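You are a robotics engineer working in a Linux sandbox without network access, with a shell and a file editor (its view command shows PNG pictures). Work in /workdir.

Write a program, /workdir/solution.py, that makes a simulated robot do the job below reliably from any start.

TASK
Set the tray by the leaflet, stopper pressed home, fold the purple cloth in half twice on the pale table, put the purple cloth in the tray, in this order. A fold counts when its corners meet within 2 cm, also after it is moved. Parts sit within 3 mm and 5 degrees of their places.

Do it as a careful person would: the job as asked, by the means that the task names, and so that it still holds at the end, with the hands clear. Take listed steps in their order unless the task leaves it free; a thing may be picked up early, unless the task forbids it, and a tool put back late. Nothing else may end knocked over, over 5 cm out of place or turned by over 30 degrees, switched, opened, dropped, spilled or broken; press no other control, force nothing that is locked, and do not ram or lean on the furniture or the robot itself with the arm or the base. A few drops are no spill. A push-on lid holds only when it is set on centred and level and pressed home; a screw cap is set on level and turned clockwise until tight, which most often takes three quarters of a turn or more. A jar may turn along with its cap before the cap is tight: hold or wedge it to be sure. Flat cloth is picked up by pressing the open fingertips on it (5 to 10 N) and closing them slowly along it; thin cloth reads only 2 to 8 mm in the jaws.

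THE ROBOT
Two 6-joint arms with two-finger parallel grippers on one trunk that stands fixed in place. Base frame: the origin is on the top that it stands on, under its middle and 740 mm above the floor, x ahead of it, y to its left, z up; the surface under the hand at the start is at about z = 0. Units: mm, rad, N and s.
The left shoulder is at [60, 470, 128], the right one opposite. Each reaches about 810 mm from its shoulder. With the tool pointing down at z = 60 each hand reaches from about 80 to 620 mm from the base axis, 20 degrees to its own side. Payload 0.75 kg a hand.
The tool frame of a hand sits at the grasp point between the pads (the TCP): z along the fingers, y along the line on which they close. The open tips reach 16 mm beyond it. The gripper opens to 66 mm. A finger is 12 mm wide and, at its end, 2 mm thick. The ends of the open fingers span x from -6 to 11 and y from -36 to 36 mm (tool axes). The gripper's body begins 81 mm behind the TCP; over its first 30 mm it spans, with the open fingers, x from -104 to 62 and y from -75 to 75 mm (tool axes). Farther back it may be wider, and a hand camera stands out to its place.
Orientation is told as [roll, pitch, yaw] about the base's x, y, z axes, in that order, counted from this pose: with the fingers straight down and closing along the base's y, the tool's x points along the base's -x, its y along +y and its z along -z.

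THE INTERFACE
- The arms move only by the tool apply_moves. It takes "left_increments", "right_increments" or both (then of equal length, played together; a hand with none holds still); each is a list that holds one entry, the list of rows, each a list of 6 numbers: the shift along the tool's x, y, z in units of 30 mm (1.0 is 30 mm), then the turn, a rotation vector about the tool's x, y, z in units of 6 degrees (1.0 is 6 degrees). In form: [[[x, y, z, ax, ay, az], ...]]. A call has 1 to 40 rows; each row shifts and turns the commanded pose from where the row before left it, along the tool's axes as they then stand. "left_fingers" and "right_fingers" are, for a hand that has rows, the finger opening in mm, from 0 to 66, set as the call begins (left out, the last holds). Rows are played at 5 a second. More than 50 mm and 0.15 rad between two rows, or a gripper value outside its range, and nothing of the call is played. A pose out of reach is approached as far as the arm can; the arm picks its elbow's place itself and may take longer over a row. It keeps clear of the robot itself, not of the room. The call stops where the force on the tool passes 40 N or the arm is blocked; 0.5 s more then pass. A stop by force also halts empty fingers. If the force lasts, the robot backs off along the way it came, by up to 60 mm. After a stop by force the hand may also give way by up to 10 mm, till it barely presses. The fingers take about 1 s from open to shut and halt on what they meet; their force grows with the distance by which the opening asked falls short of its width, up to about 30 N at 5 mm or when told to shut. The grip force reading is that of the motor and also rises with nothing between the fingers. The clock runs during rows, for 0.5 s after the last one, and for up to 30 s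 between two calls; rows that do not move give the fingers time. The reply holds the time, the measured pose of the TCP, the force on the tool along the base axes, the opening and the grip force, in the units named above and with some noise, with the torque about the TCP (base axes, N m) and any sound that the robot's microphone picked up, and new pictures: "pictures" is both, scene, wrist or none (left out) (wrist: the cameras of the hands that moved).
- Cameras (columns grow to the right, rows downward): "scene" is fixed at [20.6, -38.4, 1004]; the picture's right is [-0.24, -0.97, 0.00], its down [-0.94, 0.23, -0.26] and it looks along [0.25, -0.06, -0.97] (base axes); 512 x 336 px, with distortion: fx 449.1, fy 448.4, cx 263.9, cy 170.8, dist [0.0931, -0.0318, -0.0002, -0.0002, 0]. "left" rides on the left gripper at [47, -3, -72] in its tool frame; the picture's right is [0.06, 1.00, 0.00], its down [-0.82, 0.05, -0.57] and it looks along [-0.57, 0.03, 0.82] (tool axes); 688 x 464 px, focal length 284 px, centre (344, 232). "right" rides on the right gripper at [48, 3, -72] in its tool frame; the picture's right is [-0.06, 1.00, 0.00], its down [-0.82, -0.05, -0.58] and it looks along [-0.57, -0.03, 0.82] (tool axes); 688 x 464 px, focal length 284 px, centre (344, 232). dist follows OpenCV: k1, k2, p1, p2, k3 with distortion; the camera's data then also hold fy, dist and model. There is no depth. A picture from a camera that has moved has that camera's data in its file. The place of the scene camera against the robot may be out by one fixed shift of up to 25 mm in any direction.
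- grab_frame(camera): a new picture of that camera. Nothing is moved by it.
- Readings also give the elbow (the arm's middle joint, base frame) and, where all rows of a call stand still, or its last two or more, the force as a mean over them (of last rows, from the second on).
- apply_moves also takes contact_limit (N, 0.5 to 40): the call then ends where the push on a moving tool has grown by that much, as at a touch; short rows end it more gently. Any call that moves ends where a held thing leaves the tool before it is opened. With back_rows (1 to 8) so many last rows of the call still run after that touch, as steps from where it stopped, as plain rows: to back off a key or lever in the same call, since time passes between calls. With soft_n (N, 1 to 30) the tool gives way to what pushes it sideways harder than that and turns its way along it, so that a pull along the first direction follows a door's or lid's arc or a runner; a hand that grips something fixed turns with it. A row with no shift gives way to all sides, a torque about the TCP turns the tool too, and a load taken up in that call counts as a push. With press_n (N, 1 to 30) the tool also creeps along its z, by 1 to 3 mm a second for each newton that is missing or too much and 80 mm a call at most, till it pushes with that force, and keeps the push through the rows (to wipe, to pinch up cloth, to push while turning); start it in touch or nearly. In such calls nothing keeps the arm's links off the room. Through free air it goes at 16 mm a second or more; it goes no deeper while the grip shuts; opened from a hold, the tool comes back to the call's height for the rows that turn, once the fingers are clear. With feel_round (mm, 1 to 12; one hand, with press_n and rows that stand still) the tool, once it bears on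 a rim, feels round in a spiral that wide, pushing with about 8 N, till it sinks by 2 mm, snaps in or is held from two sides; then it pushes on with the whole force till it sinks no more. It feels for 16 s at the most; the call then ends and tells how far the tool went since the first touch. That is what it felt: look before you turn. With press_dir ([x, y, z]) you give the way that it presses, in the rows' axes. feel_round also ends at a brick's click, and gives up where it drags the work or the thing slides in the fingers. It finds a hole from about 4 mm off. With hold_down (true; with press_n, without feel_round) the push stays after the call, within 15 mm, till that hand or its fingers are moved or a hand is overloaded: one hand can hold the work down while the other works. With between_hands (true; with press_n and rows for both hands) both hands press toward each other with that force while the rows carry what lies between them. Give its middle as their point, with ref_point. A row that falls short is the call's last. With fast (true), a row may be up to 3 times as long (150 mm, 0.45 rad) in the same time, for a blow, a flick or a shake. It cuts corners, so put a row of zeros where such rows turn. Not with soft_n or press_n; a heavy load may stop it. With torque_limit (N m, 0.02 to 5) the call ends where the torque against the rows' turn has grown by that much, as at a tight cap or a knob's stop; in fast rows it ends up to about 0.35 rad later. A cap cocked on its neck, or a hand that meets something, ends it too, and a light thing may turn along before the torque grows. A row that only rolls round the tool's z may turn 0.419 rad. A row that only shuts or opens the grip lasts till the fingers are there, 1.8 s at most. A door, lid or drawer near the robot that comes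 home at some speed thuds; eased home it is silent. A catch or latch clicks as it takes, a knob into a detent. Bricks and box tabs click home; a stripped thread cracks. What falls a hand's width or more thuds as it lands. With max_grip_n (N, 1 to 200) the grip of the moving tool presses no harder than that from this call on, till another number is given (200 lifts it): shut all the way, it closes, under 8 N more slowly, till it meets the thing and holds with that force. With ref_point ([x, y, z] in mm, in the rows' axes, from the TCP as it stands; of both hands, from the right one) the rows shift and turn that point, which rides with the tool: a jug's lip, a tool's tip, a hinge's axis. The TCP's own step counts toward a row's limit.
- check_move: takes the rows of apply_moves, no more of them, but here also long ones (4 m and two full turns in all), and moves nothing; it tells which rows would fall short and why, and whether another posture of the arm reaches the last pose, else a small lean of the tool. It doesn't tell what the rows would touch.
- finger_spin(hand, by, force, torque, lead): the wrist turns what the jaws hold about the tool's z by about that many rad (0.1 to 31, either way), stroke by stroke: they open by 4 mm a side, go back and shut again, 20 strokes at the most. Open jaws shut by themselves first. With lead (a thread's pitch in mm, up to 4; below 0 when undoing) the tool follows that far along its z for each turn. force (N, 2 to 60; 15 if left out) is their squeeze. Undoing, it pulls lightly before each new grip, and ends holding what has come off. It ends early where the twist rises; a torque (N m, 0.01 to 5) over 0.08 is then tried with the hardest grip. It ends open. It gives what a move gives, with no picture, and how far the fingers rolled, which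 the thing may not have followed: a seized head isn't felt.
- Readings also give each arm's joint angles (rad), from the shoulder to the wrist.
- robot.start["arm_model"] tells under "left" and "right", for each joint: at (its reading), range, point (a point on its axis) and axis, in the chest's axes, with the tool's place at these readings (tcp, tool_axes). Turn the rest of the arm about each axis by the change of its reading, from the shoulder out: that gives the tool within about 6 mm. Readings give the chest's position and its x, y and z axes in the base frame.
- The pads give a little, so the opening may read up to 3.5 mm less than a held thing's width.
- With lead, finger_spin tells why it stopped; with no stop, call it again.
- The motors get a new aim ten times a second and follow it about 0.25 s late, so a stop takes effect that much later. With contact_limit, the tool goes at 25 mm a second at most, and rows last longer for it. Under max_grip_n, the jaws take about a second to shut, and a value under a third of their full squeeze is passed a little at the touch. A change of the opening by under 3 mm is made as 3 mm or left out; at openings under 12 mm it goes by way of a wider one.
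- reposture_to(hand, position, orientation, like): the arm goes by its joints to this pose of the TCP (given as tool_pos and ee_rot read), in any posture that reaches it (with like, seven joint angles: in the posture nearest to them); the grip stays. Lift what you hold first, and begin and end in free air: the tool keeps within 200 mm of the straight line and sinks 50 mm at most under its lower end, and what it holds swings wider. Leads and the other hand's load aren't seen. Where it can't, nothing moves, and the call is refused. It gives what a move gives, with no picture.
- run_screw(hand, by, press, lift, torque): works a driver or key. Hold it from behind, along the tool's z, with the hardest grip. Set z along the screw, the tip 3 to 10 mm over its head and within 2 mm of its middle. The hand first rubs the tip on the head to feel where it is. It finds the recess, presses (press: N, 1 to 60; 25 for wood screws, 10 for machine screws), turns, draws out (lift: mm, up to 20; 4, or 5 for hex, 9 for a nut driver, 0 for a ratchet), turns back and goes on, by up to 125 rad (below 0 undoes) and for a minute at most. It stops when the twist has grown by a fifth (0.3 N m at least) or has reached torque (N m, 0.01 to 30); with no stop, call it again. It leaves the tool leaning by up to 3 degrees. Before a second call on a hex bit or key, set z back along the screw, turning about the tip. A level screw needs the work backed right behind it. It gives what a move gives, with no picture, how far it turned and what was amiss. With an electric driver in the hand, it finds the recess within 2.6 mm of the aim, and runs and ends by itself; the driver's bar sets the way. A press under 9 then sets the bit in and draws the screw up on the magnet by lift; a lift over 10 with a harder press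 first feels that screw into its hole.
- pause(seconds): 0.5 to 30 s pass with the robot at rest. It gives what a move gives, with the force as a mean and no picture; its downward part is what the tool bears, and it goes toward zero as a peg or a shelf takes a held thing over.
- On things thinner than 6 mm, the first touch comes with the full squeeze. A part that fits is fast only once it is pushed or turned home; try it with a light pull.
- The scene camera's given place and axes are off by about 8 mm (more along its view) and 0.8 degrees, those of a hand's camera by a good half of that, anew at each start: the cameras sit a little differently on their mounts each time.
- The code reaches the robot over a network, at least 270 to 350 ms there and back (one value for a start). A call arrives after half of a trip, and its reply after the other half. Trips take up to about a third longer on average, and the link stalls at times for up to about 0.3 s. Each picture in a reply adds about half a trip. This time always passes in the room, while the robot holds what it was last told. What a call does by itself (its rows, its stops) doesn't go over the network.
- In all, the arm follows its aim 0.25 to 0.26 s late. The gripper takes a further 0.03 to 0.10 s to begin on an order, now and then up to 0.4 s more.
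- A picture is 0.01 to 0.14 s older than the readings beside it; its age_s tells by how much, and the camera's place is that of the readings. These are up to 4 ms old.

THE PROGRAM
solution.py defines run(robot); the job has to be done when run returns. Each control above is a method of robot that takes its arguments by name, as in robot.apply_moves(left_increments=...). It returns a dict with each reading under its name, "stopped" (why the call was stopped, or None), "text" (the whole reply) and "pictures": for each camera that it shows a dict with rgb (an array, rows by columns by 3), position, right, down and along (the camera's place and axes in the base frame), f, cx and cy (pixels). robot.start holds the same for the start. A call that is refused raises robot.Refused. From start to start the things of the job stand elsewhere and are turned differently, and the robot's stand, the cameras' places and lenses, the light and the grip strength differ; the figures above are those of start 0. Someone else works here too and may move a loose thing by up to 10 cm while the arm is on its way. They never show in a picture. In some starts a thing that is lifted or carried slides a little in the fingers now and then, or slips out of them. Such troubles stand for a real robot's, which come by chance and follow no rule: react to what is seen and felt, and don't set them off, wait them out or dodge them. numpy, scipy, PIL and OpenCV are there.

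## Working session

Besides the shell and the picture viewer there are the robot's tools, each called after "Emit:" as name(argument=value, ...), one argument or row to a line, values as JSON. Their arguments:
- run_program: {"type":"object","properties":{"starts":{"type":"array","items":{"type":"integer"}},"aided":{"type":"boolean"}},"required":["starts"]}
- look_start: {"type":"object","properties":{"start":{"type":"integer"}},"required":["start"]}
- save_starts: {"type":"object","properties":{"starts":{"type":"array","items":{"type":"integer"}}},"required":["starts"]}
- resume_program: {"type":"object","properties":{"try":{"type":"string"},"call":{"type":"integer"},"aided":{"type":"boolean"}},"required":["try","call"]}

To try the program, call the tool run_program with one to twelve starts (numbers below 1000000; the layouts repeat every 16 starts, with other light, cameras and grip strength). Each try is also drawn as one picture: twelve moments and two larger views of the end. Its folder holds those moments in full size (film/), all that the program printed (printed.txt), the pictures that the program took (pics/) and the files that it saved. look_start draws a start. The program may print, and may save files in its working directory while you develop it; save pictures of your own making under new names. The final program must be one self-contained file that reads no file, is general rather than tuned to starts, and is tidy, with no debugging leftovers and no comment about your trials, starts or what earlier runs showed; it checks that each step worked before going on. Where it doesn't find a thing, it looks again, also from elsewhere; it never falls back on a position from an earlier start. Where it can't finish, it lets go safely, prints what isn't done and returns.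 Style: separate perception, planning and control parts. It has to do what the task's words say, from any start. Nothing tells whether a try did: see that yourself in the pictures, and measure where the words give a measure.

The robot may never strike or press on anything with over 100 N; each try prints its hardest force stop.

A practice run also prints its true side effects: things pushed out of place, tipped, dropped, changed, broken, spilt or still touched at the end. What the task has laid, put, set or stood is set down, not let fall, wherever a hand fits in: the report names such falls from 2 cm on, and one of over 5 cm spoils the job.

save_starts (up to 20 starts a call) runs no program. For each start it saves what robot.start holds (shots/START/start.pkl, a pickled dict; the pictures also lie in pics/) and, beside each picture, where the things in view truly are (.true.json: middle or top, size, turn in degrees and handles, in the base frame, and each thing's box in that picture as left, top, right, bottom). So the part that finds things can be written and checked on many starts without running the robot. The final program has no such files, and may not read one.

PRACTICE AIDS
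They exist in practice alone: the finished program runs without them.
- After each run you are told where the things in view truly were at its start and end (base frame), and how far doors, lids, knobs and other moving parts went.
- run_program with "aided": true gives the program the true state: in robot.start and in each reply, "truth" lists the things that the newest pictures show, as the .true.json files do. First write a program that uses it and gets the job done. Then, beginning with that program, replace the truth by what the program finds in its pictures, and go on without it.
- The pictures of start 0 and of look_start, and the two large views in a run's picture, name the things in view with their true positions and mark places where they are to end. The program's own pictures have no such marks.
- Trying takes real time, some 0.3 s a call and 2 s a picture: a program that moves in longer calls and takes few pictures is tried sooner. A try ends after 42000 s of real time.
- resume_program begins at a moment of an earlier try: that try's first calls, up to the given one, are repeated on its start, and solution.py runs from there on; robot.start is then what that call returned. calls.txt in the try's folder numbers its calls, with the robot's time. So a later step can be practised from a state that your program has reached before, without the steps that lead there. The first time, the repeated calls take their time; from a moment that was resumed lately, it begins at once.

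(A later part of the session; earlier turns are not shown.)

```bash
cd /workdir; cat src/10_geometry.py src/60_control.py src/65_crew.py
```

```text
import itertools
from dataclasses import dataclass, field, replace
from functools import cached_property

import cv2
import numpy as np
from scipy import ndimage
from scipy.spatial import cKDTree
from scipy.spatial.transform import Rotation

HANDS = ("left", "right")
UP = np.array([0.0, 0.0, 1.0])
TOOL_DOWN = np.diag([-1.0, 1.0, -1.0])


class Unfinished(Exception):
    """A step could not be done, even after looking and trying again."""


class Setback(Unfinished):
    """One attempt has failed; another may succeed."""


# =============================================================================
# Geometry and kinematics
# =============================================================================

def unit(v):
    v = np.asarray(v, float)
    return v / np.maximum(np.linalg.norm(v, axis=-1, keepdims=True), 1e-9)


def dist(a, b):
    return float(np.linalg.norm(np.subtract(a, b)))


def at(xy, z):
    return np.array([xy[0], xy[1], z], float)


def heading(v):
    return float(np.arctan2(v[1], v[0]))


def along(angle):
    return np.stack([np.cos(angle), np.sin(angle)], -1)


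def angle_between(a, b):
    return float(np.arccos(np.clip(unit(a) @ unit(b), -1, 1)))


def lattice(*axes):
    return np.stack(np.meshgrid(*axes, indexing="ij"), -1).reshape(-1, len(axes))


def at_level(points, z):
    return np.concatenate([points, np.full(np.shape(points)[:-1] + (1,), z)], -1)


def wrap(angle, period=2 * np.pi):
    return (angle + period / 2) % period - period / 2


def turn(vector):
    return cv2.Rodrigues(np.asarray(vector, float))[0]


def turn_vector(matrix):
    return Rotation.from_matrix(matrix).as_rotvec()


def swing(a, b):
    """The smallest turn that takes direction a to direction b."""
    axis = np.cross(a, b)
    if np.linalg.norm(axis) < 1e-6:
        axis = np.cross(a, [0.6, 0.8, 0.0])
    return turn(unit(axis) * angle_between(a, b))


def skew(v):
    half = np.zeros(v.shape[:-1] + (3, 3))
    half[..., 0, 1], half[..., 0, 2], half[..., 1, 2] = -v[..., 2], v[..., 1], -v[..., 0]
    return half - np.swapaxes(half, -1, -2)


def hand_axes(yaw, lean=0.0, toward=None):
    """Tool axes with the fingers down, their tips swung by `lean` toward a heading."""
    toward = yaw if toward is None else toward
    return turn(lean * at(along(toward - np.pi / 2), 0)) @ turn(yaw * UP) @ TOOL_DOWN


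@dataclass
class Pose:
    p: np.ndarray
    R: np.ndarray

    def __matmul__(self, other):
        return Pose(self.p + self.R @ other.p, self.R @ other.R)

    def inverse(self):
        return Pose(-self.R.T @ self.p, self.R.T)

    def apply(self, points):
        return np.asarray(points, float) @ self.R.T + self.p

    def shifted(self, offset):
        return Pose(self.p + offset, self.R)

    @property
    def yaw(self):
        return heading(self.R[:, 1]) - np.pi / 2


class Chain:
    """Kinematics of one arm, built from the robot's own description of it."""

    JOINTS = [0, 1, 3, 4, 5, 6]

    def __init__(self, model, chest):
        readings = np.array(model["at"])[self.JOINTS]
        axes = unit(np.array(model["axis"])[self.JOINTS])
        points = np.array(model["point"])[self.JOINTS] + chest
        frame, self.axes, self.points = Pose(np.zeros(3), np.eye(3)), [], []
        for reading, axis, point in zip(readings, axes, points):
            self.axes.append(np.round(frame.R @ axis))
            self.points.append(frame.apply(point))
            frame = frame @ self._hinge(axis, point, -reading)
        self.tcp = frame.apply(np.array(model["tcp"]) + chest)
        self.signs = np.sum(self.axes, axis=1)
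        self.limits = np.array(model["range"])[self.JOINTS]
        self.shoulder = self.points[1]

    @staticmethod
    def _hinge(axis, point, angle):
        rotation = turn(axis * angle)
        return Pose(point - rotation @ point, rotation)

    def links(self, q):
        """The tool's pose, and the axis and a point of each joint."""
        frame, axes, points = Pose(np.zeros(3), np.eye(3)), [], []
        for angle, axis, point in zip(q, self.axes, self.points):
            axes.append(frame.R @ axis)
            points.append(frame.apply(point))
            frame = frame @ self._hinge(axis, point, angle)
        return Pose(frame.apply(self.tcp), frame.R), np.array(axes), np.array(points)

    def forward(self, q):
        return self.links(q)[0]

    def inverse(self, pose):
        """Joint angles with the elbow up, or None if the arm is too short."""
        shoulder, elbow, wrist = self.points[1], self.points[2], self.points[4]
        goal = pose.p - pose.R[:, 2] * (self.tcp[2] - wrist[2]) - shoulder
        upper, fore = elbow - shoulder, wrist - elbow
        a, b = np.linalg.norm(upper), np.linalg.norm(fore)
        cosine = (goal @ goal - a * a - b * b) / (2 * a * b)
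        if abs(cosine) > 1:
            return None
        bend, kink = np.arccos(cosine), np.arctan2(upper[0], upper[2])
        bearing = heading(goal)
        pitch = (np.arctan2(np.hypot(*goal[:2]), goal[2]) - kink
                 - np.arctan2(b * np.sin(bend), a + b * cosine))
        rest = (turn(bearing * UP) @ turn([0, pitch + bend + kink, 0])).T @ pose.R
        return self.signs * [bearing, pitch, bend + kink, np.arctan2(rest[1, 2], rest[0, 2]),
                             np.arccos(np.clip(rest[2, 2], -1, 1)),
                             np.arctan2(rest[2, 1], -rest[2, 0])]

    def margin(self, q):
        """How far a posture is from joint limits and singularities, in rad."""
        if q is None:
            return -1.0
        return min((q - self.limits[:, 0]).min(), (self.limits[:, 1] - q).min(),
                   q[2] - 0.36, q[4] - 0.2)


# =============================================================================
# Control: the two arms
# =============================================================================

class Arm:
    """One arm: its calibration, its latest readings and the pose it is commanded to."""

    def __init__(self, name, start):
        self.name = name
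        self.chain = Chain(start["arm_model"][name], np.array(start["chest position"]))
        self.offsets = np.zeros(6)
        self.read(start)
        picture = start["pictures"][name]
        axes = Rotation.from_matrix(np.c_[picture["right"], picture["down"], picture["along"]])
        self.nominal_mount = self.pose.inverse() @ Pose(np.array(picture["position"], float),
                                                        axes.as_matrix())
        self.mount = self.nominal_mount
        self.drag = np.zeros(6)
        self.command = self.command_for(self.q, self.drag)
        self.goal = self.pose

    def read(self, reply):
        axes = Rotation.from_euler("xyz", reply[self.name + "_ee_rot"]).as_matrix() @ TOOL_DOWN
        q = self.chain.inverse(Pose(np.array(reply[self.name + "_tool_pos"], float), axes))
        told = np.array(reply[self.name + "_joint angles"])[Chain.JOINTS]
        self.q = q if q is not None and np.abs(q - told).max() < 0.02 else told
        self.opening = reply[self.name + "_opening"]
        self.grip = reply[self.name + "_finger_force"]
        self.force = np.array(reply.get(self.name + "_mean force",
                                        reply[self.name + "_wrist_force"]))

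    @property
    def pose(self):
        return self.chain.forward(self.q + self.offsets)

    @property
    def tips(self):
        return self.pose.apply(TIPS)

    def joints_for(self, pose):
        q = self.chain.inverse(pose)
        return None if q is None else q - self.offsets

    def margin(self, pose):
        """How far a pose is from the arm's limits and from swinging the elbow back, in rad."""
        q = self.joints_for(pose)
        if q is None:
            return -1.0
        elbow = self.chain.links(q)[2][2] - self.chain.shoulder
        outside = elbow[1] * np.sign(self.chain.shoulder[1])
        return min(self.chain.margin(q), (70 - outside) / 300, (elbow[0] + 170) / 300)

    def bearing(self, point):
        """The heading from the shoulder to a point."""
        return heading(np.asarray(point)[:2] - self.chain.shoulder[:2])

    def lag(self, q):
        """How far the joints trail their command: by the arm's weight, and by friction."""
        _, axes, points = self.chain.links(q)
        outward = np.cross(axes[1], UP)
        upper, fore = (points[2] - points[1]) @ outward, (points[4] - points[2]) @ outward
        load = (2.2 * upper + 1.3 * fore) / 1000
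        return (np.array([0, -22 * load, -0.02 * fore, 0, 0, 0]) / 1000,
                np.array([2.3, 8.7 + 11 * abs(load), 7.5, 2.5, 3.3, 3.5]) / 1000)

    def command_for(self, q, drag):
        sag, friction = self.lag(q)
        return q + sag + drag * friction

    def commands_for(self, poses):
        """Joint commands along a path, each leading by the friction that it has to overcome."""
        commands, drag, last = [], self.drag.copy(), self.q.copy()
        for pose in poses:
            q = self.joints_for(pose)
            if q is None or self.chain.margin(q) < 0.0 or self.margin(pose) < -0.05:
                raise Setback(f"the {self.name} hand cannot reach {np.round(pose.p)}")
            moves = np.abs(q - last) > 0.0007
            drag[moves], last[moves] = np.sign(q - last)[moves], q[moves]
            commands.append(self.command_for(q, drag))
        return commands

    def rows_for(self, commands):
        rows, last = [], self.chain.forward(self.command)
        for command in commands:
            pose = self.chain.forward(command)
            step = last.inverse() @ pose
            rows.append([*map(float, step.p / 30), *map(float, turn_vector(step.R) / np.radians(6))])
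            last = pose
        return rows

    def rebase(self, before, played):
        """After a free move, works out from the readings where in its dead band each joint is."""
        if played:
            change = played[-1] - played[max(len(played) - 3, 0)] if len(played) > 2 else 0 * before
            moved = self.q - before
            sliding = (np.abs(moved) > 0.0015) & (change * moved >= 0)
            sag, friction = self.lag(self.q)
            lag = (played[-1] - self.q - sag) / friction
            self.drag = np.where(sliding, np.sign(moved), np.clip(lag, -1, 1))
        else:
            self.drag = np.zeros(6)
        self.command = self.command_for(self.q, self.drag)

    def view(self, picture):
        centre = np.array([picture["cx"], picture["cy"]]) - 0.5
        return View(self.name, picture["rgb"], picture["f"], centre, self.pose @ self.mount,
                    self.pose, self.q, self.opening)

    def corrected(self, view):
        """An earlier view with its poses by the present calibration."""
        tool = self.chain.forward(view.q + self.offsets)
        return replace(view, tool=tool, camera=tool @ self.mount)


class Rig:
    """Moves the arms along paths of true tool poses and takes their pictures."""

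    MAX_ROWS = 40

    def __init__(self, robot):
        self.robot = robot
        self.arms = {hand: Arm(hand, robot.start) for hand in HANDS}
        self.reply = robot.start
        self.sounds = []

    def _sample(self, paths, step):
        """Cuts the hands' paths into rows that are played together."""
        poses = {hand: [] for hand in paths}
        last = {hand: self.arms[hand].pose for hand in paths}
        for k in range(max(map(len, paths.values()))):
            goals = {hand: path[min(k, len(path) - 1)] for hand, path in paths.items()}
            count = int(np.ceil(max(
                max(dist(last[hand].p, goal.p) / step,
                    between(self.arms[hand], last[hand], goal, 1)[1] / 0.125, 0.1)
                for hand, goal in goals.items())))
            for hand, goal in goals.items():
                poses[hand] += [between(self.arms[hand], last[hand], goal, (i + 1) / count)[0]
                                for i in range(count)]
            last = goals
        return poses

    def _within_row_limits(self, commands):
        """Splits the rows that the allowance for friction has made too long."""
        result = {hand: [self.arms[hand].command] for hand in commands}
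        for row in zip(*commands.values()):
            parts = 1
            for hand, command in zip(commands, row):
                chain = self.arms[hand].chain
                step = chain.forward(result[hand][-1]).inverse() @ chain.forward(command)
                size = max(np.linalg.norm(step.p) / 48, np.linalg.norm(turn_vector(step.R)) / 0.145)
                parts = max(parts, int(np.ceil(size)))
            for hand, command in zip(commands, row):
                result[hand] += list(np.linspace(result[hand][-1], command, parts + 1)[1:])
        return {hand: list_[1:] for hand, list_ in result.items()}

    def _send(self, rows, fingers=None, **options):
        for hand in rows:
            options[hand + "_increments"] = [rows[hand]]
            if fingers and hand in fingers:
                options[hand + "_fingers"] = float(fingers[hand])
        self.reply = self.robot.apply_moves(**options)
        for arm in self.arms.values():
            arm.read(self.reply)
        self.sounds += [line for line in self.reply["text"].splitlines() if "heard" in line]
        return self.reply["stopped"] or ("out of reach" if "out of reach" in self.reply["text"]
                                         else None)

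    def move(self, paths, step=35.0, rest=1, touching=False, fingers=None, **options):
        """Plays a path (a pose or a list of poses) per hand.

        A move that is meant to touch returns why it stopped, if it did; any other must not stop.
        """
        paths = {hand: path if isinstance(path, list) else [path] for hand, path in paths.items()}
        commands = {hand: self.arms[hand].commands_for(poses)
                    for hand, poses in self._sample(paths, step).items()}
        commands = {hand: list_ + list_[-1:] * rest
                    for hand, list_ in self._within_row_limits(commands).items()}
        for first in range(0, len(next(iter(commands.values()))), self.MAX_ROWS):
            part = {hand: list_[first:first + self.MAX_ROWS] for hand, list_ in commands.items()}
            before = {hand: self.arms[hand].q for hand in part}
            stop = self._send({hand: self.arms[hand].rows_for(part[hand]) for hand in part},
                              fingers, **options)
            for hand in part:
                arm = self.arms[hand]
                arm.goal, arm.command = paths[hand][-1], part[hand][-1]
                if stop or not touching:
                    arm.rebase(before[hand], None if stop else part[hand][:len(part[hand]) - rest])
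            if stop and not touching:
                raise Setback(f"a move was cut short: {stop}")
            if stop:
                return stop
        return None

    def settle(self, goals, tolerance=0.8, tries=4):
        """Nudges the hands until they are where they should be."""
        for _ in range(tries):
            off = {hand: goal for hand, goal in goals.items()
                   if dist(self.arms[hand].pose.p, goal.p) > tolerance}
            if not off:
                return
            self.move(off)

    def fingers(self, openings, rows=3, **options):
        return self._send({hand: [[0.0] * 6] * rows for hand in openings}, openings, **options)

    def press(self, hand, force, rows=15):
        """Pushes along the fingers with a force, for a few seconds."""
        self._send({hand: [[0.0] * 6] * rows}, press_n=force)
        self.arms[hand].rebase(None, None)

    def picture(self, hand):
        """The view that came with the last reply."""
        return self.arms[hand].view(self.reply["pictures"][hand])

    def look(self, hand):
        return self.arms[hand].view(self.robot.grab_frame(camera=hand)["pictures"][hand])


# =============================================================================
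# Control: looking round and travelling
# =============================================================================

# Survey poses of the left hand: x, y, z, yaw, lean and its heading. The right hand mirrors them.
SURVEY = [(340, 170, 190, -0.3, 0.45, -0.4), (240, 150, 250, -0.7, 0.25, -0.7),
          (170, 190, 240, 0.1, 0.0, 0.0), (300, 265, 240, -0.3, 0.3, -0.2),
          (290, 350, 230, -1.5, 0.0, 0.0), (400, 330, 190, -1.0, 0.3, -1.4),
          (340, 290, 240, 0.5, 0.15, -2.2), (330, 370, 220, 1.4, 0.0, 0.0),
          (320, 170, 160, 0.4, 0.45, -0.1)]
SECOND_SURVEY = [(330, 160, 175, -0.9, 0.4, -0.2), (280, 180, 200, 0.5, 0.35, -0.2),
                 (210, 150, 220, -1.3, 0.15, -1.0), (290, 230, 220, -0.9, 0.3, -0.6),
                 (380, 340, 200, -0.2, 0.1, -0.8), (360, 240, 180, -0.6, 0.4, -0.5)]


class Crew:
    """Both arms together with what they know of the room."""

    def __init__(self, robot):
        self.rig = Rig(robot)
        self.arms = self.rig.arms
        self.room = None

    def look_round(self, poses):
        views = []
        for x, y, z, yaw, lean, toward in poses:
            self.rig.move({hand: Pose(np.array([x, side * y - 30.0, z]),
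                                      hand_axes(side * yaw, lean, side * toward))
                           for hand, side in SIDE.items()},
                          fingers=dict.fromkeys(HANDS, FULL_OPEN), pictures="wrist")
            views += [self.rig.picture(hand) for hand in HANDS]
            [keep(v, "survey") for v in views[-2:]]  #D
        return views

    def calibrate(self):
        """Finds the true poses of hands and cameras, and the leaflet. Returns the views taken."""
        views = []
        for poses in (SURVEY, SECOND_SURVEY):
            views += self.look_round(poses)
            fit = Calibration(views, {hand: arm.chain for hand, arm in self.arms.items()},
                              {hand: arm.nominal_mount for hand, arm in self.arms.items()})
            good = fit.solve()
            leaflet = None if fit.points is None else Leaflet.through(fit.points)
            say("cal", good, leaflet, len(fit.points), fit.doubt[:, 3:5].max(0) * 1000)  #D
            if good and leaflet:
                break
        if not leaflet:
            raise Unfinished("the leaflet cannot be seen")
        for hand, arm in self.arms.items():
            arm.offsets, arm.mount = fit.result(hand)
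        save_cal(self.rig, "cal.pkl")  #D
        self.room = Room(leaflet)
        return [self.arms[view.hand].corrected(view) for view in views]

    def map_room(self, views):
        """Notes the tray, the board and the two heaps of cloth."""
        room = self.room
        room.tray, rings = find_tray(views)
        room.parts.update(rings)
        room.board = find_board(views)
        room.shirt = Heap(views, [shirt_pixels(view) for view in views], (40, 640, 180, 760), 125, 9)
        self.map_cloth(views)

    def map_cloth(self, views):
        self.room.cloth = Heap(views, [cloth_pixels(view)[0] for view in views], TABLE_AREA, 80, 2)

    def survey(self, thorough=False):
        """Looks at the whole table again."""
        self.park(*HANDS)
        views = self.look_round(SURVEY + SECOND_SURVEY * thorough)
        self.map_room(views)
        return views

    def travel(self, hand, goal, held=None, opening=None, but=(), **options):
        """Takes a hand to a pose by a clear route."""
        arm = self.arms[hand]
        points = hand_points(max(arm.opening, opening or 0))
        if held:
            points, but = np.concatenate([points, held.surface()]), [held.shape, *but]
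        self.rig.move({hand: route(self.room, arm, goal, points, but)}, step=35 if held else 45,
                      fingers=None if opening is None else {hand: opening}, **options)

    def park(self, *hands):
        """Takes hands out of the way, each to its own side."""
        for hand in hands:
            goal = Pose(np.array([310.0, SIDE[hand] * 430, 215]), hand_axes(-0.3 * SIDE[hand]))
            if dist(self.arms[hand].pose.p, goal.p) > 20:
                self.travel(hand, goal)

    def look(self, hand, pose, **options):
        self.travel(hand, pose, pictures="wrist", rest=2, **options)
        keep(self.rig.picture(hand), "look")  #D
        return self.rig.picture(hand)

    def inspect(self, hand, pose, **options):
        """Pictures of the spot at a pose's finger tips: from both sides, then from behind it."""
        arm, points = self.arms[hand], hand_points(FULL_OPEN)
        stands = [Pose(pose.apply((-20, aside, -75)), pose.R) for aside in (45, -45)]
        stands = [stand for stand in stands if arm.margin(stand) > 0.05
                  and self.room.clearance(stand.apply(points)).min() > 8]
        return [self.look(hand, stand, **options) for stand in stands + [backed_off(pose, 60)]]

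    def press_down(self, hand, pose, lag, deepest=9.0):
        """Lowers a hand to a pose and on until it trails by `lag`. Returns its height over the pose."""
        arm, depth = self.arms[hand], lag + 0.5
        while True:
            stop = self.rig.move({hand: pose.shifted(-depth * UP)}, step=4, touching=True)
            height = arm.pose.p[2] - pose.p[2]
            if stop or height + depth > lag or depth >= deepest:
                return height
            depth = min(lag + 1.5 - height, deepest)

    def put_everything_down(self):
        """Lowers whatever the hands hold until it bears, lets go and draws back."""
        holding = [hand for hand, arm in self.arms.items() if arm.grip > 8 and arm.opening > 0.8]
        for hand in holding:
            arm = self.arms[hand]
            while arm.tips[2] > 6:
                goal = raised(arm, arm.pose.shifted(-min(arm.tips[2] - 3, 12) * UP), 0)
                if arm.margin(goal) < 0.02 or self.rig.move({hand: goal}, step=6, touching=True):
                    break
                if arm.pose.p[2] - goal.p[2] > 4:
                    break
            self.rig.fingers({hand: min(arm.opening + 25, FULL_OPEN)})
        for hand, arm in self.arms.items():
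            if arm.tips[2] < 100:
                self.rig.move({hand: raised(arm, backed_off(arm.pose, 25), 110)}, step=15)
```

```bash
cd /workdir; cat src/30_cloth_seeing.py src/45_cloth_planning.py src/75_cloth_work.py
```

```text
# =============================================================================
# Perception: the cloth
# =============================================================================

def grown(mask, radius):
    return ndimage.distance_transform_edt(~mask) <= radius if mask.any() else mask


def largest_patch(mask):
    labels, count = ndimage.label(mask)
    if not count:
        return mask
    return ndimage.binary_fill_holes(labels == np.argmax(np.bincount(labels.ravel())[1:]) + 1)


def cloth_pixels(view):
    """Masks of the purple cloth with its white stripes, and of bare wood."""
    red, blue, light = view.tints
    clear = view.clear
    purple = ndimage.binary_opening((blue > 0.24) & (red > -0.12) & (light > 45) & clear,
                                    iterations=2)
    cloth = grown(purple, 12) & (blue > 0.0) & (red > -0.15) & clear
    cloth = ndimage.binary_propagation(purple, mask=ndimage.binary_opening(cloth))
    return cloth, clear & ~cloth & (blue < -0.04) & (red > 0.04) & (light > 50)


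def shirt_pixels(view):
    red, blue, light = view.tints
    yellow = ndimage.binary_opening((blue < -0.45) & (red < -0.55 * blue) & (light > 30), iterations=3)
    return grown(yellow, 8)


class Heap:
    """The space that a heap of cloth may take up: a mound over the footprint that the views show."""

    STEP = 8.0

    def __init__(self, views, masks, area, height, smoothing):
        xs, ys = np.arange(*area[:2], self.STEP), np.arange(*area[2:], self.STEP)
        spots = lattice(xs, ys)
        base = (vote(views, masks, at_level(spots, 3.0)) > 0.65).reshape(len(xs), len(ys))
        base = largest_patch(~grown(~grown(largest_patch(base), smoothing), smoothing))
        tops = np.minimum(10 + 1.3 * self.STEP * ndimage.distance_transform_edt(base), height) * base
        self.base = spots[base.ravel()]
        self.tree = cKDTree(np.concatenate([at_level(spots[tops.ravel() > z], z)
                                            for z in np.arange(3.0, height, self.STEP)]))

    def distance(self, points):
        return np.minimum(self.tree.query(points, distance_upper_bound=150)[0], 150) - self.STEP / 2


class TopView:
    """The cloth's outline on the table at one pixel per mm, carved from several views."""

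    CORNER, SIZE = np.array([0.0, -520.0]), (600, 940)

    def __init__(self, views, level=1.5):
        grid = np.stack([*np.meshgrid(*map(np.arange, self.SIZE), indexing="ij")], -1) + self.CORNER
        grid = np.concatenate([grid, np.full(self.SIZE + (1,), level)], -1)
        cloth, bare = np.zeros(self.SIZE, np.float32), np.zeros(self.SIZE, np.float32)
        self.rgb, sharpest = np.zeros(self.SIZE + (3,), np.uint8), np.zeros(self.SIZE)
        for view in views:
            pixels = view.project(grid).astype(np.float32)
            masks = np.dstack([*cloth_pixels(view), view.clear]).astype(np.float32)
            masks = cv2.remap(masks, pixels, None, cv2.INTER_LINEAR)
            weight = (view.camera.p[2] / np.sum((grid - view.camera.p) ** 2, -1) * 300) ** 2
            cloth += weight * masks[..., 0]
            bare += weight * masks[..., 1]
            better = weight * (masks[..., 2] > 0.99) > sharpest
            self.rgb[better] = cv2.remap(view.rgb, pixels, None, cv2.INTER_LINEAR)[better]
            sharpest[better] = weight[better]
        self.bare = bare > 0.6 * cloth + 1e-3
        self.cloth = largest_patch(ndimage.binary_opening((cloth > 0.01) & ~self.bare))
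        self.depth = ndimage.distance_transform_edt(self.cloth)
        contours = cv2.findContours(self.cloth.astype(np.uint8), cv2.RETR_EXTERNAL,
                                    cv2.CHAIN_APPROX_NONE)[0]
        if not contours:
            raise Setback("the cloth cannot be seen")
        self.outline = max(contours, key=len)[:, 0, ::-1] + self.CORNER

    def sample(self, image, points):
        return ndimage.map_coordinates(image, (np.asarray(points, float) - self.CORNER).T, order=1)

    @property
    def middle(self):
        return np.argwhere(self.cloth).mean(0) + self.CORNER

    def tip(self, direction, near=None, radius=45):
        """The outline's farthest point in a direction, if need be of those near a place."""
        points = self.outline
        if near is not None:
            points = points[np.linalg.norm(points - near, axis=1) < radius]
        if not len(points):
            raise Setback("the cloth is not where it should be")
        reach = points @ unit(direction)
        return points[reach > reach.max() - 1.0].mean(0)

    def inward(self, point, radius=40):
        """The heading from a point of the outline into the cloth."""
        spots = np.argwhere(self.cloth) + self.CORNER - point
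        return heading(spots[np.linalg.norm(spots, axis=1) < radius].mean(0))

    def edge(self, start, direction):
        """The last point of the cloth on a line from `start`."""
        line = start + np.arange(0, 260, 0.5)[:, None] * unit(direction)
        inside = np.flatnonzero(self.sample(self.depth, line) > 0.5)
        if not len(inside):
            raise Setback("the cloth is not where it should be")
        return line[inside[-1]]

    def pinch_spot(self, target, yaw, span, margin=5.0):
        """The place nearest to `target` where both open finger tips bear on cloth."""
        offsets = lattice(np.arange(-70, 71), np.arange(-70, 71))
        spots = target + offsets[np.argsort(np.linalg.norm(offsets, axis=1))]
        for aside in (-1, 0, 1):
            foot = aside * (span / 2 + 1) * along(yaw + np.pi / 2)
            spots = spots[self.sample(self.depth, spots + foot) >= margin]
        if not len(spots):
            raise Setback("there is no place to pinch the cloth")
        return spots[0]

    def rectangle(self, size):
        """The rectangle of a given size that runs along the most of the outline."""
        points = self.outline[::3]

        def score(rows, width):
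            local = np.einsum("nmi,nji->nmj", points - rows[:, None, :2],
                              along(rows[:, 2:] + np.array([0, np.pi / 2])))
            beyond = (np.abs(local) - np.array(size) / 2).max(-1)
            return (np.exp(-(beyond / width) ** 2) - 2 * ramp(beyond, width, 4 * width)).mean(1)

        shifts = np.arange(-40, 41, 10)
        rows = lattice(*(c + shifts for c in self.middle), np.radians(np.arange(-45, 45, 5)))
        best = rows[np.argmax(score(rows, 8))]
        for width in (6, 3):
            best, support = climb(lambda rows: score(rows, width), best, [3, 3, 0.02], 4)
        return Slab((*size, 0), best[:2], best[2], support)


# =============================================================================
# Planning: the cloth
# =============================================================================

CLOTH = 290.0       # the cloth's side


def work_centre(room):
    """The middle of the free stretch of table on which the cloth is spread."""
    border = Slab((CLOTH, CLOTH, 0), np.zeros(2), 0.0)
    border = np.array([border.point(u, v) for u, v in lattice(*[np.linspace(-0.5, 0.5, 7) * CLOTH] * 2)])
    centres = lattice([min(275.0, room.leaflet.foot - 195)], np.arange(-140.0, 80.0, 5.0))
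    points = at_level(centres[:, None] + border, 5)
    gaps = np.minimum(room.tray.distance(points), room.board.distance(points) + 10).min(1)
    return centres[np.argmax(np.minimum(gaps, 45) - 0.1 * np.abs(centres[:, 1]))]


def leaning(room, arm, point, yaw):
    """The tool pose with the tips at a point that leans no more than reach and room ask for."""
    best, best_gap, bearing = None, -np.inf, arm.bearing(point)
    for lean in np.arange(0.0, 1.5, 0.05):
        for toward in (bearing, bearing + np.pi, heading(-point), 0.0)[:4 if 0 < lean < 0.7 else 1]:
            pose = tips_at(point, hand_axes(yaw, lean, toward))
            if arm.margin(pose) > 0.11:
                gap = room.clearance(pose.apply(HAND_BODY)).min()
                if gap > 20:
                    return pose
                if gap > best_gap + 2:
                    best, best_gap = pose, gap
    if best_gap < 3:
        raise Setback(f"the {arm.name} hand cannot reach {np.round(point)}")
    return best


def pinch_pose(room, arm, xy, line, prefer=None):
    """The pose for a pinch at xy with the tool's x along a line, of the two ways round the better.

    Returns it with its yaw.
    """
    prefer = arm.bearing(xy) if prefer is None else prefer
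    nearest = prefer + wrap(line - prefer, np.pi)
    for yaw in (nearest, nearest - np.pi * np.sign(nearest - arm.bearing(xy))):
        for lean in np.arange(0.0, 0.9, 0.05):
            pose = tips_at(at(xy, 0), hand_axes(yaw, lean, yaw + np.pi * (np.cos(yaw - arm.bearing(xy)) < 0)))
            if (min(arm.margin(pose), arm.margin(pose.shifted(70 * UP))) > 0.1
                    and room.clearance(pose.apply(HAND_BODY)).min() > 10):
                return pose, yaw
    raise Setback(f"the {arm.name} hand cannot pinch at {np.round(xy)}")


def laying_path(start, end, length, height):
    """Points for laying down what hangs `length` below the tips: it lands at `start` and trails."""
    shares = np.linspace(0, 1, 7)
    return [at(start, length + 20)] + [at(start + share * (end - start),
                                          length - 12 + share * (height - length + 12)) for share in shares]


# =============================================================================
# Control: the cloth
# =============================================================================

@dataclass
class Hold:
    """A hand's pinch on the cloth."""
    yaw: float          # of the hand when it pinched
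    body: float         # heading from the pinch into the cloth at that time
    span: float         # the opening from which it closed

    def yaw_for(self, body):
        """The hand's yaw at which the cloth leaves the pinch toward a heading."""
        return self.yaw + wrap(body - self.body)


class ClothWork:
    """Spreads the cloth, folds it twice and lays it in the tray."""

    def __init__(self, crew):
        self.crew, self.rig, self.arms, self.room = crew, crew.rig, crew.arms, crew.room
        self.holds = {}

    @property
    def centre(self):
        return work_centre(self.room)

    # ---- looking -------------------------------------------------------------

    def overview(self, tag="top"):
        """The cloth from above, from four places over the work area."""
        views, (x, y) = [], self.centre
        self.rise(HANDS)
        for ahead in (-70, 60):
            self.rig.move({hand: Pose(np.array([x + ahead, y + 150 * side, 245]),
                                      hand_axes(-side * np.pi / 2, 0.08)) for hand, side in SIDE.items()},
                          fingers=dict.fromkeys(HANDS, FULL_OPEN), rest=2, pictures="wrist")
            views += [self.rig.picture(hand) for hand in HANDS]
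        top = TopView(views)
        [keep(v, tag) for v in views]; show_top(top, "T" + tag); say("overview", tag, top.cloth.sum() / CLOTH ** 2, cl())  #D
        return top

    def close_view(self, hand, xy, yaw, height=120):
        """The cloth round a place, from one hand."""
        pose = leaning(self.room, self.arms[hand], at(xy - 25 * along(yaw), height), yaw)
        self.rig.move({hand: route(self.room, self.arms[hand], pose, hand_points(FULL_OPEN))},
                      fingers={hand: FULL_OPEN}, rest=2, pictures="wrist")
        return TopView([keep(self.rig.picture(hand), "close")])

    # ---- handling ------------------------------------------------------------

    def rise(self, hands, level=110):
        low = {hand: raised(self.arms[hand], self.arms[hand].pose, level) for hand in hands
               if self.arms[hand].pose.p[2] < level - 10}
        if low:
            self.rig.move(low)

    def touch_down(self, poses, span, lag=2.0):
        """Presses open finger tips on the cloth. Returns the poses that are then commanded."""
        def lifted(heights):
            return {hand: pose.shifted(heights[hand] * UP) for hand, pose in poses.items()}

        self.rig.move({hand: route(self.room, self.arms[hand], pose, hand_points(span))
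                       for hand, pose in lifted(dict.fromkeys(poses, 60)).items()},
                      fingers=dict.fromkeys(poses, span))
        self.rig.move(lifted(dict.fromkeys(poses, 25)))
        self.rig.settle(lifted(dict.fromkeys(poses, 25)), 1.0, 2)
        depths = dict.fromkeys(poses, -1.5)
        for _ in range(3):
            self.rig.move(lifted(depths), step=10, touching=True)
            heights = {hand: self.arms[hand].tips[2] for hand in poses}
            if all(heights[hand] - depths[hand] > lag for hand in poses):
                break
            depths = {hand: min(depths[hand], heights[hand] - lag - 1.2) for hand in poses}
        return lifted(depths)

    def pinch(self, poses, span):
        """Pinches the cloth up with one hand or both. Returns the hands that hold it."""
        self.touch_down(poses, span)
        t0 = DEV["clock"]; down = [(self.arms[h].tips - poses[h].apply(TIPS), self.arms[h].force[2]) for h in poses]  #D
        self.rig.fingers(dict.fromkeys(poses, 0), rows=2)
        first = [self.arms[h].opening for h in poses]  #D
        self.rig.move({hand: pose.shifted(10 * UP) for hand, pose in poses.items()}, step=8, rest=4,
                      fingers=dict.fromkeys(poses, 0))
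        say("pinch", list(poses), span, down, DEV["clock"] - t0, first, [self.arms[h].opening for h in poses])  #D
        return [hand for hand in poses if self.arms[hand].opening > 0.8]

    def take(self, hand, xy, body, aim, prefer=None):
        """Pinches the cloth near xy; `aim` gives the exact place from a close view and the span."""
        arm = self.arms[hand]
        for span in (40, 44, 50, 56):
            yaw = pinch_pose(self.room, arm, xy, body, prefer)[1]
            top = self.close_view(hand, xy, yaw)
            xy = aim(top, span)
            show_top(top, "aim", [xy], box=(max(0, int(xy[0]) - 90), max(0, int(xy[0]) - 90) + 180, int(xy[1]) - 90, int(xy[1]) + 90))  #D
            pose, yaw = pinch_pose(self.room, arm, xy, body, yaw)
            if self.pinch({hand: pose}, span):
                self.holds[hand] = Hold(yaw, body, span)
                return
        raise Setback("the cloth cannot be pinched up")

    def take_tip(self, hand, tip, body, prefer=None):
        """Pinches a corner across the line that halves it."""
        self.take(hand, tip + 25 * along(body), body,
                  lambda top, span: top.pinch_spot(top.tip(-along(body), tip), body, span), prefer)

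    def carry(self, paths, bodies, step=20, rest=1):
        """Moves the pinches through points; the cloth is to leave them toward the given headings."""
        poses = {}
        for hand, points in paths.items():
            yaw = self.holds[hand].yaw_for(bodies[hand])
            poses[hand] = [leaning(self.room, self.arms[hand], point, yaw) for point in points]
        stop = self.rig.move(poses, step=step, rest=rest)
        if stop or any(self.arms[hand].opening < 0.8 for hand in paths):
            raise Setback("the cloth has slipped out of the fingers")

    def release(self, hands, press=True):
        """Lets go. With the tips on the table, opening them smooths the pinch out again."""
        if press:
            self.rig.move({hand: tips_at(at(self.arms[hand].tips, 0.0), self.arms[hand].pose.R)
                           for hand in hands}, step=8, touching=True)
        self.rig.fingers({hand: self.holds.pop(hand).span for hand in hands}, rows=2)
        self.rig.move({hand: backed_off(self.arms[hand].pose, 70) for hand in hands}, step=20)

    # ---- spreading -----------------------------------------------------------

    def stretch_out(self, hand):
        """Lifts the cloth by one pinch and lays it out in a line toward that hand's side."""
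        side, (x, y), tips = SIDE[hand], self.centre, self.arms[hand].tips
        body = {hand: -side * np.pi / 2}
        start, end = np.array([x - 30, y - side * 110]), np.array([x - 30, y + side * 300])
        self.carry({hand: [at(tips, 120), at((x - 30, y), 420)]}, body, 30, 4)
        self.carry({hand: laying_path(start, end, 385, 50)}, body, 25)
        return end - side * np.array([0, 380])

    def find_diagonal(self, top):
        """Hand over hand, until one hand holds a corner and the opposite one lies free."""
        hand = "left" if top.middle[1] > self.centre[1] - 40 else "right"
        tip = top.tip((0, SIDE[hand]))
        body = top.inward(tip, 60)
        for _ in range(5):
            self.crew.park(OTHER[hand])
            self.take_tip(hand, tip, body)
            if OTHER[hand] in self.holds:
                self.release([OTHER[hand]], False)
            guess, grip = self.stretch_out(hand), self.arms[hand].tips
            top = self.close_view(OTHER[hand], guess + (0, SIDE[hand] * 90), SIDE[hand] * np.pi / 2, 200)
            tip = top.tip((0, -SIDE[hand]))
            body, length = top.inward(tip, 60), dist(tip, grip[:2]) + 0.5 * grip[2]
            show_top(top, "Tline", [tip]); say("line", hand, length, cl())  #D
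            if length > 355:
                return hand, tip, top
            self.release([hand], False)
            hand = OTHER[hand]
        raise Setback("no corner of the cloth can be found")

    def find_side(self, hand, tip, top):
        """From a corner in one hand and its opposite on the table, gets the next corner in the other."""
        other, side, (x, y) = OTHER[hand], SIDE[hand], self.centre
        diagonal = unit(self.arms[hand].tips[:2] - tip)
        offsets = top.outline - tip
        ring = offsets[np.abs(np.linalg.norm(offsets, axis=1) - 90) < 1.5]
        hem = max(ring, key=lambda offset: angle_between(offset, diagonal))
        body = heading(hem) + np.pi / 2 * np.sign(wrap(heading(diagonal) - heading(hem)))
        self.take(other, tip + hem, body, lambda top, span: top.pinch_spot(tip + hem, body, span, 7), 0.0)
        half = dist(self.arms[hand].tips, self.arms[other].tips) / 2
        bodies = {hand: -side * 1.9, other: body}
        self.lay_with_both(half, 235, 115, x + 130, 30, bodies)
        self.release([other], False)
        top = self.close_view(other, np.array([x - 70, y]), side * 0.6, 200)
        tip = top.tip((-1, 0))
        show_top(top, "Tpair", [tip]); say("pair", cl())  #D
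        self.take_tip(other, tip, top.inward(tip, 60))

    def lay_with_both(self, half, length, start, end, height, bodies):
        """Lifts the cloth between both hands and lays it along x, from `start` to `end`."""
        x, y = self.centre
        paths = {hand: [at((x, y + side * half), length + 35)] for hand, side in SIDE.items()}
        gap = dist(self.arms["left"].tips, self.arms["right"].tips)
        if gap < 2 * half - 10:
            for hand in HANDS:
                paths[hand].insert(0, at(self.arms[hand].tips, 100))
        self.carry(paths, bodies, 25, 4)
        say("hung", cl())  #D
        self.carry({hand: laying_path(np.array([start, y + side * half]), np.array([end, y + side * half]),
                                      length, height) for hand, side in SIDE.items()}, bodies)

    def lay_flat(self, way, half=122):
        """Lays the cloth down by two neighbouring corners, moving ahead (way = 1) or back (-1)."""
        x = self.centre[0]
        foot = self.room.leaflet.foot
        start, end = (120, min(435, foot - 45)) if way > 0 else (min(x + 210, foot - 20), x - 127)
        bodies = {hand: -side * (np.pi / 2 + way * np.pi / 4) for hand, side in SIDE.items()}
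        self.lay_with_both(half, 272, start, end, 8, bodies)
        self.release(HANDS)

    def lay_again(self, top, way):
        """Takes the two corners on one side of the cloth and lays it down again by them."""
        for hand, side in SIDE.items():
            tip = top.tip((way, side))
            self.take_tip(hand, tip, -side * (np.pi / 2 + way * np.pi / 4))
        self.lay_flat(way, min(dist(self.arms["left"].tips, self.arms["right"].tips) / 2 + 8, 126))

    def move_off(self, part):
        """Lifts the heap off a part, or just away if the part is unknown, and lowers it elsewhere."""
        room, heap = self.room, self.room.cloth
        if not len(heap.base):
            raise Setback("the cloth cannot be seen")
        near = heap.base.mean(0) if part is None else part.centre[:2]
        spots = heap.base[(heap.distance(at_level(heap.base, 28)) < 2)
                          & (room.clearance(at_level(heap.base, 30)) > 28)]
        xy = min(spots if len(spots) else heap.base, key=lambda spot: dist(spot, near))
        hand = "left" if xy[1] > -10 else "right"
        self.crew.park(OTHER[hand])
        line = heading(near - xy)
        for span in (40, 50):
            pose, yaw = pinch_pose(room, self.arms[hand], xy, line)
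            if self.pinch({hand: pose}, span):
                break
        else:
            raise Setback("the cloth cannot be pinched up")
        self.holds[hand] = Hold(yaw, line, span)
        places, gaps = room.free_spots((250, 400), (-140, 80), cloth=False)
        gaps = np.minimum(gaps, np.linalg.norm(places - near, axis=1) - 30)
        place = places[np.argmax(np.minimum(gaps, 130) + 0.15 * places[:, 0])]
        self.carry({hand: [at(xy, 160), at(xy, 340), at(place, 370)]}, {hand: line}, 20, 3)
        self.carry({hand: [at(place, 200), at(place, 55)]}, {hand: line})
        self.release([hand], False)
```

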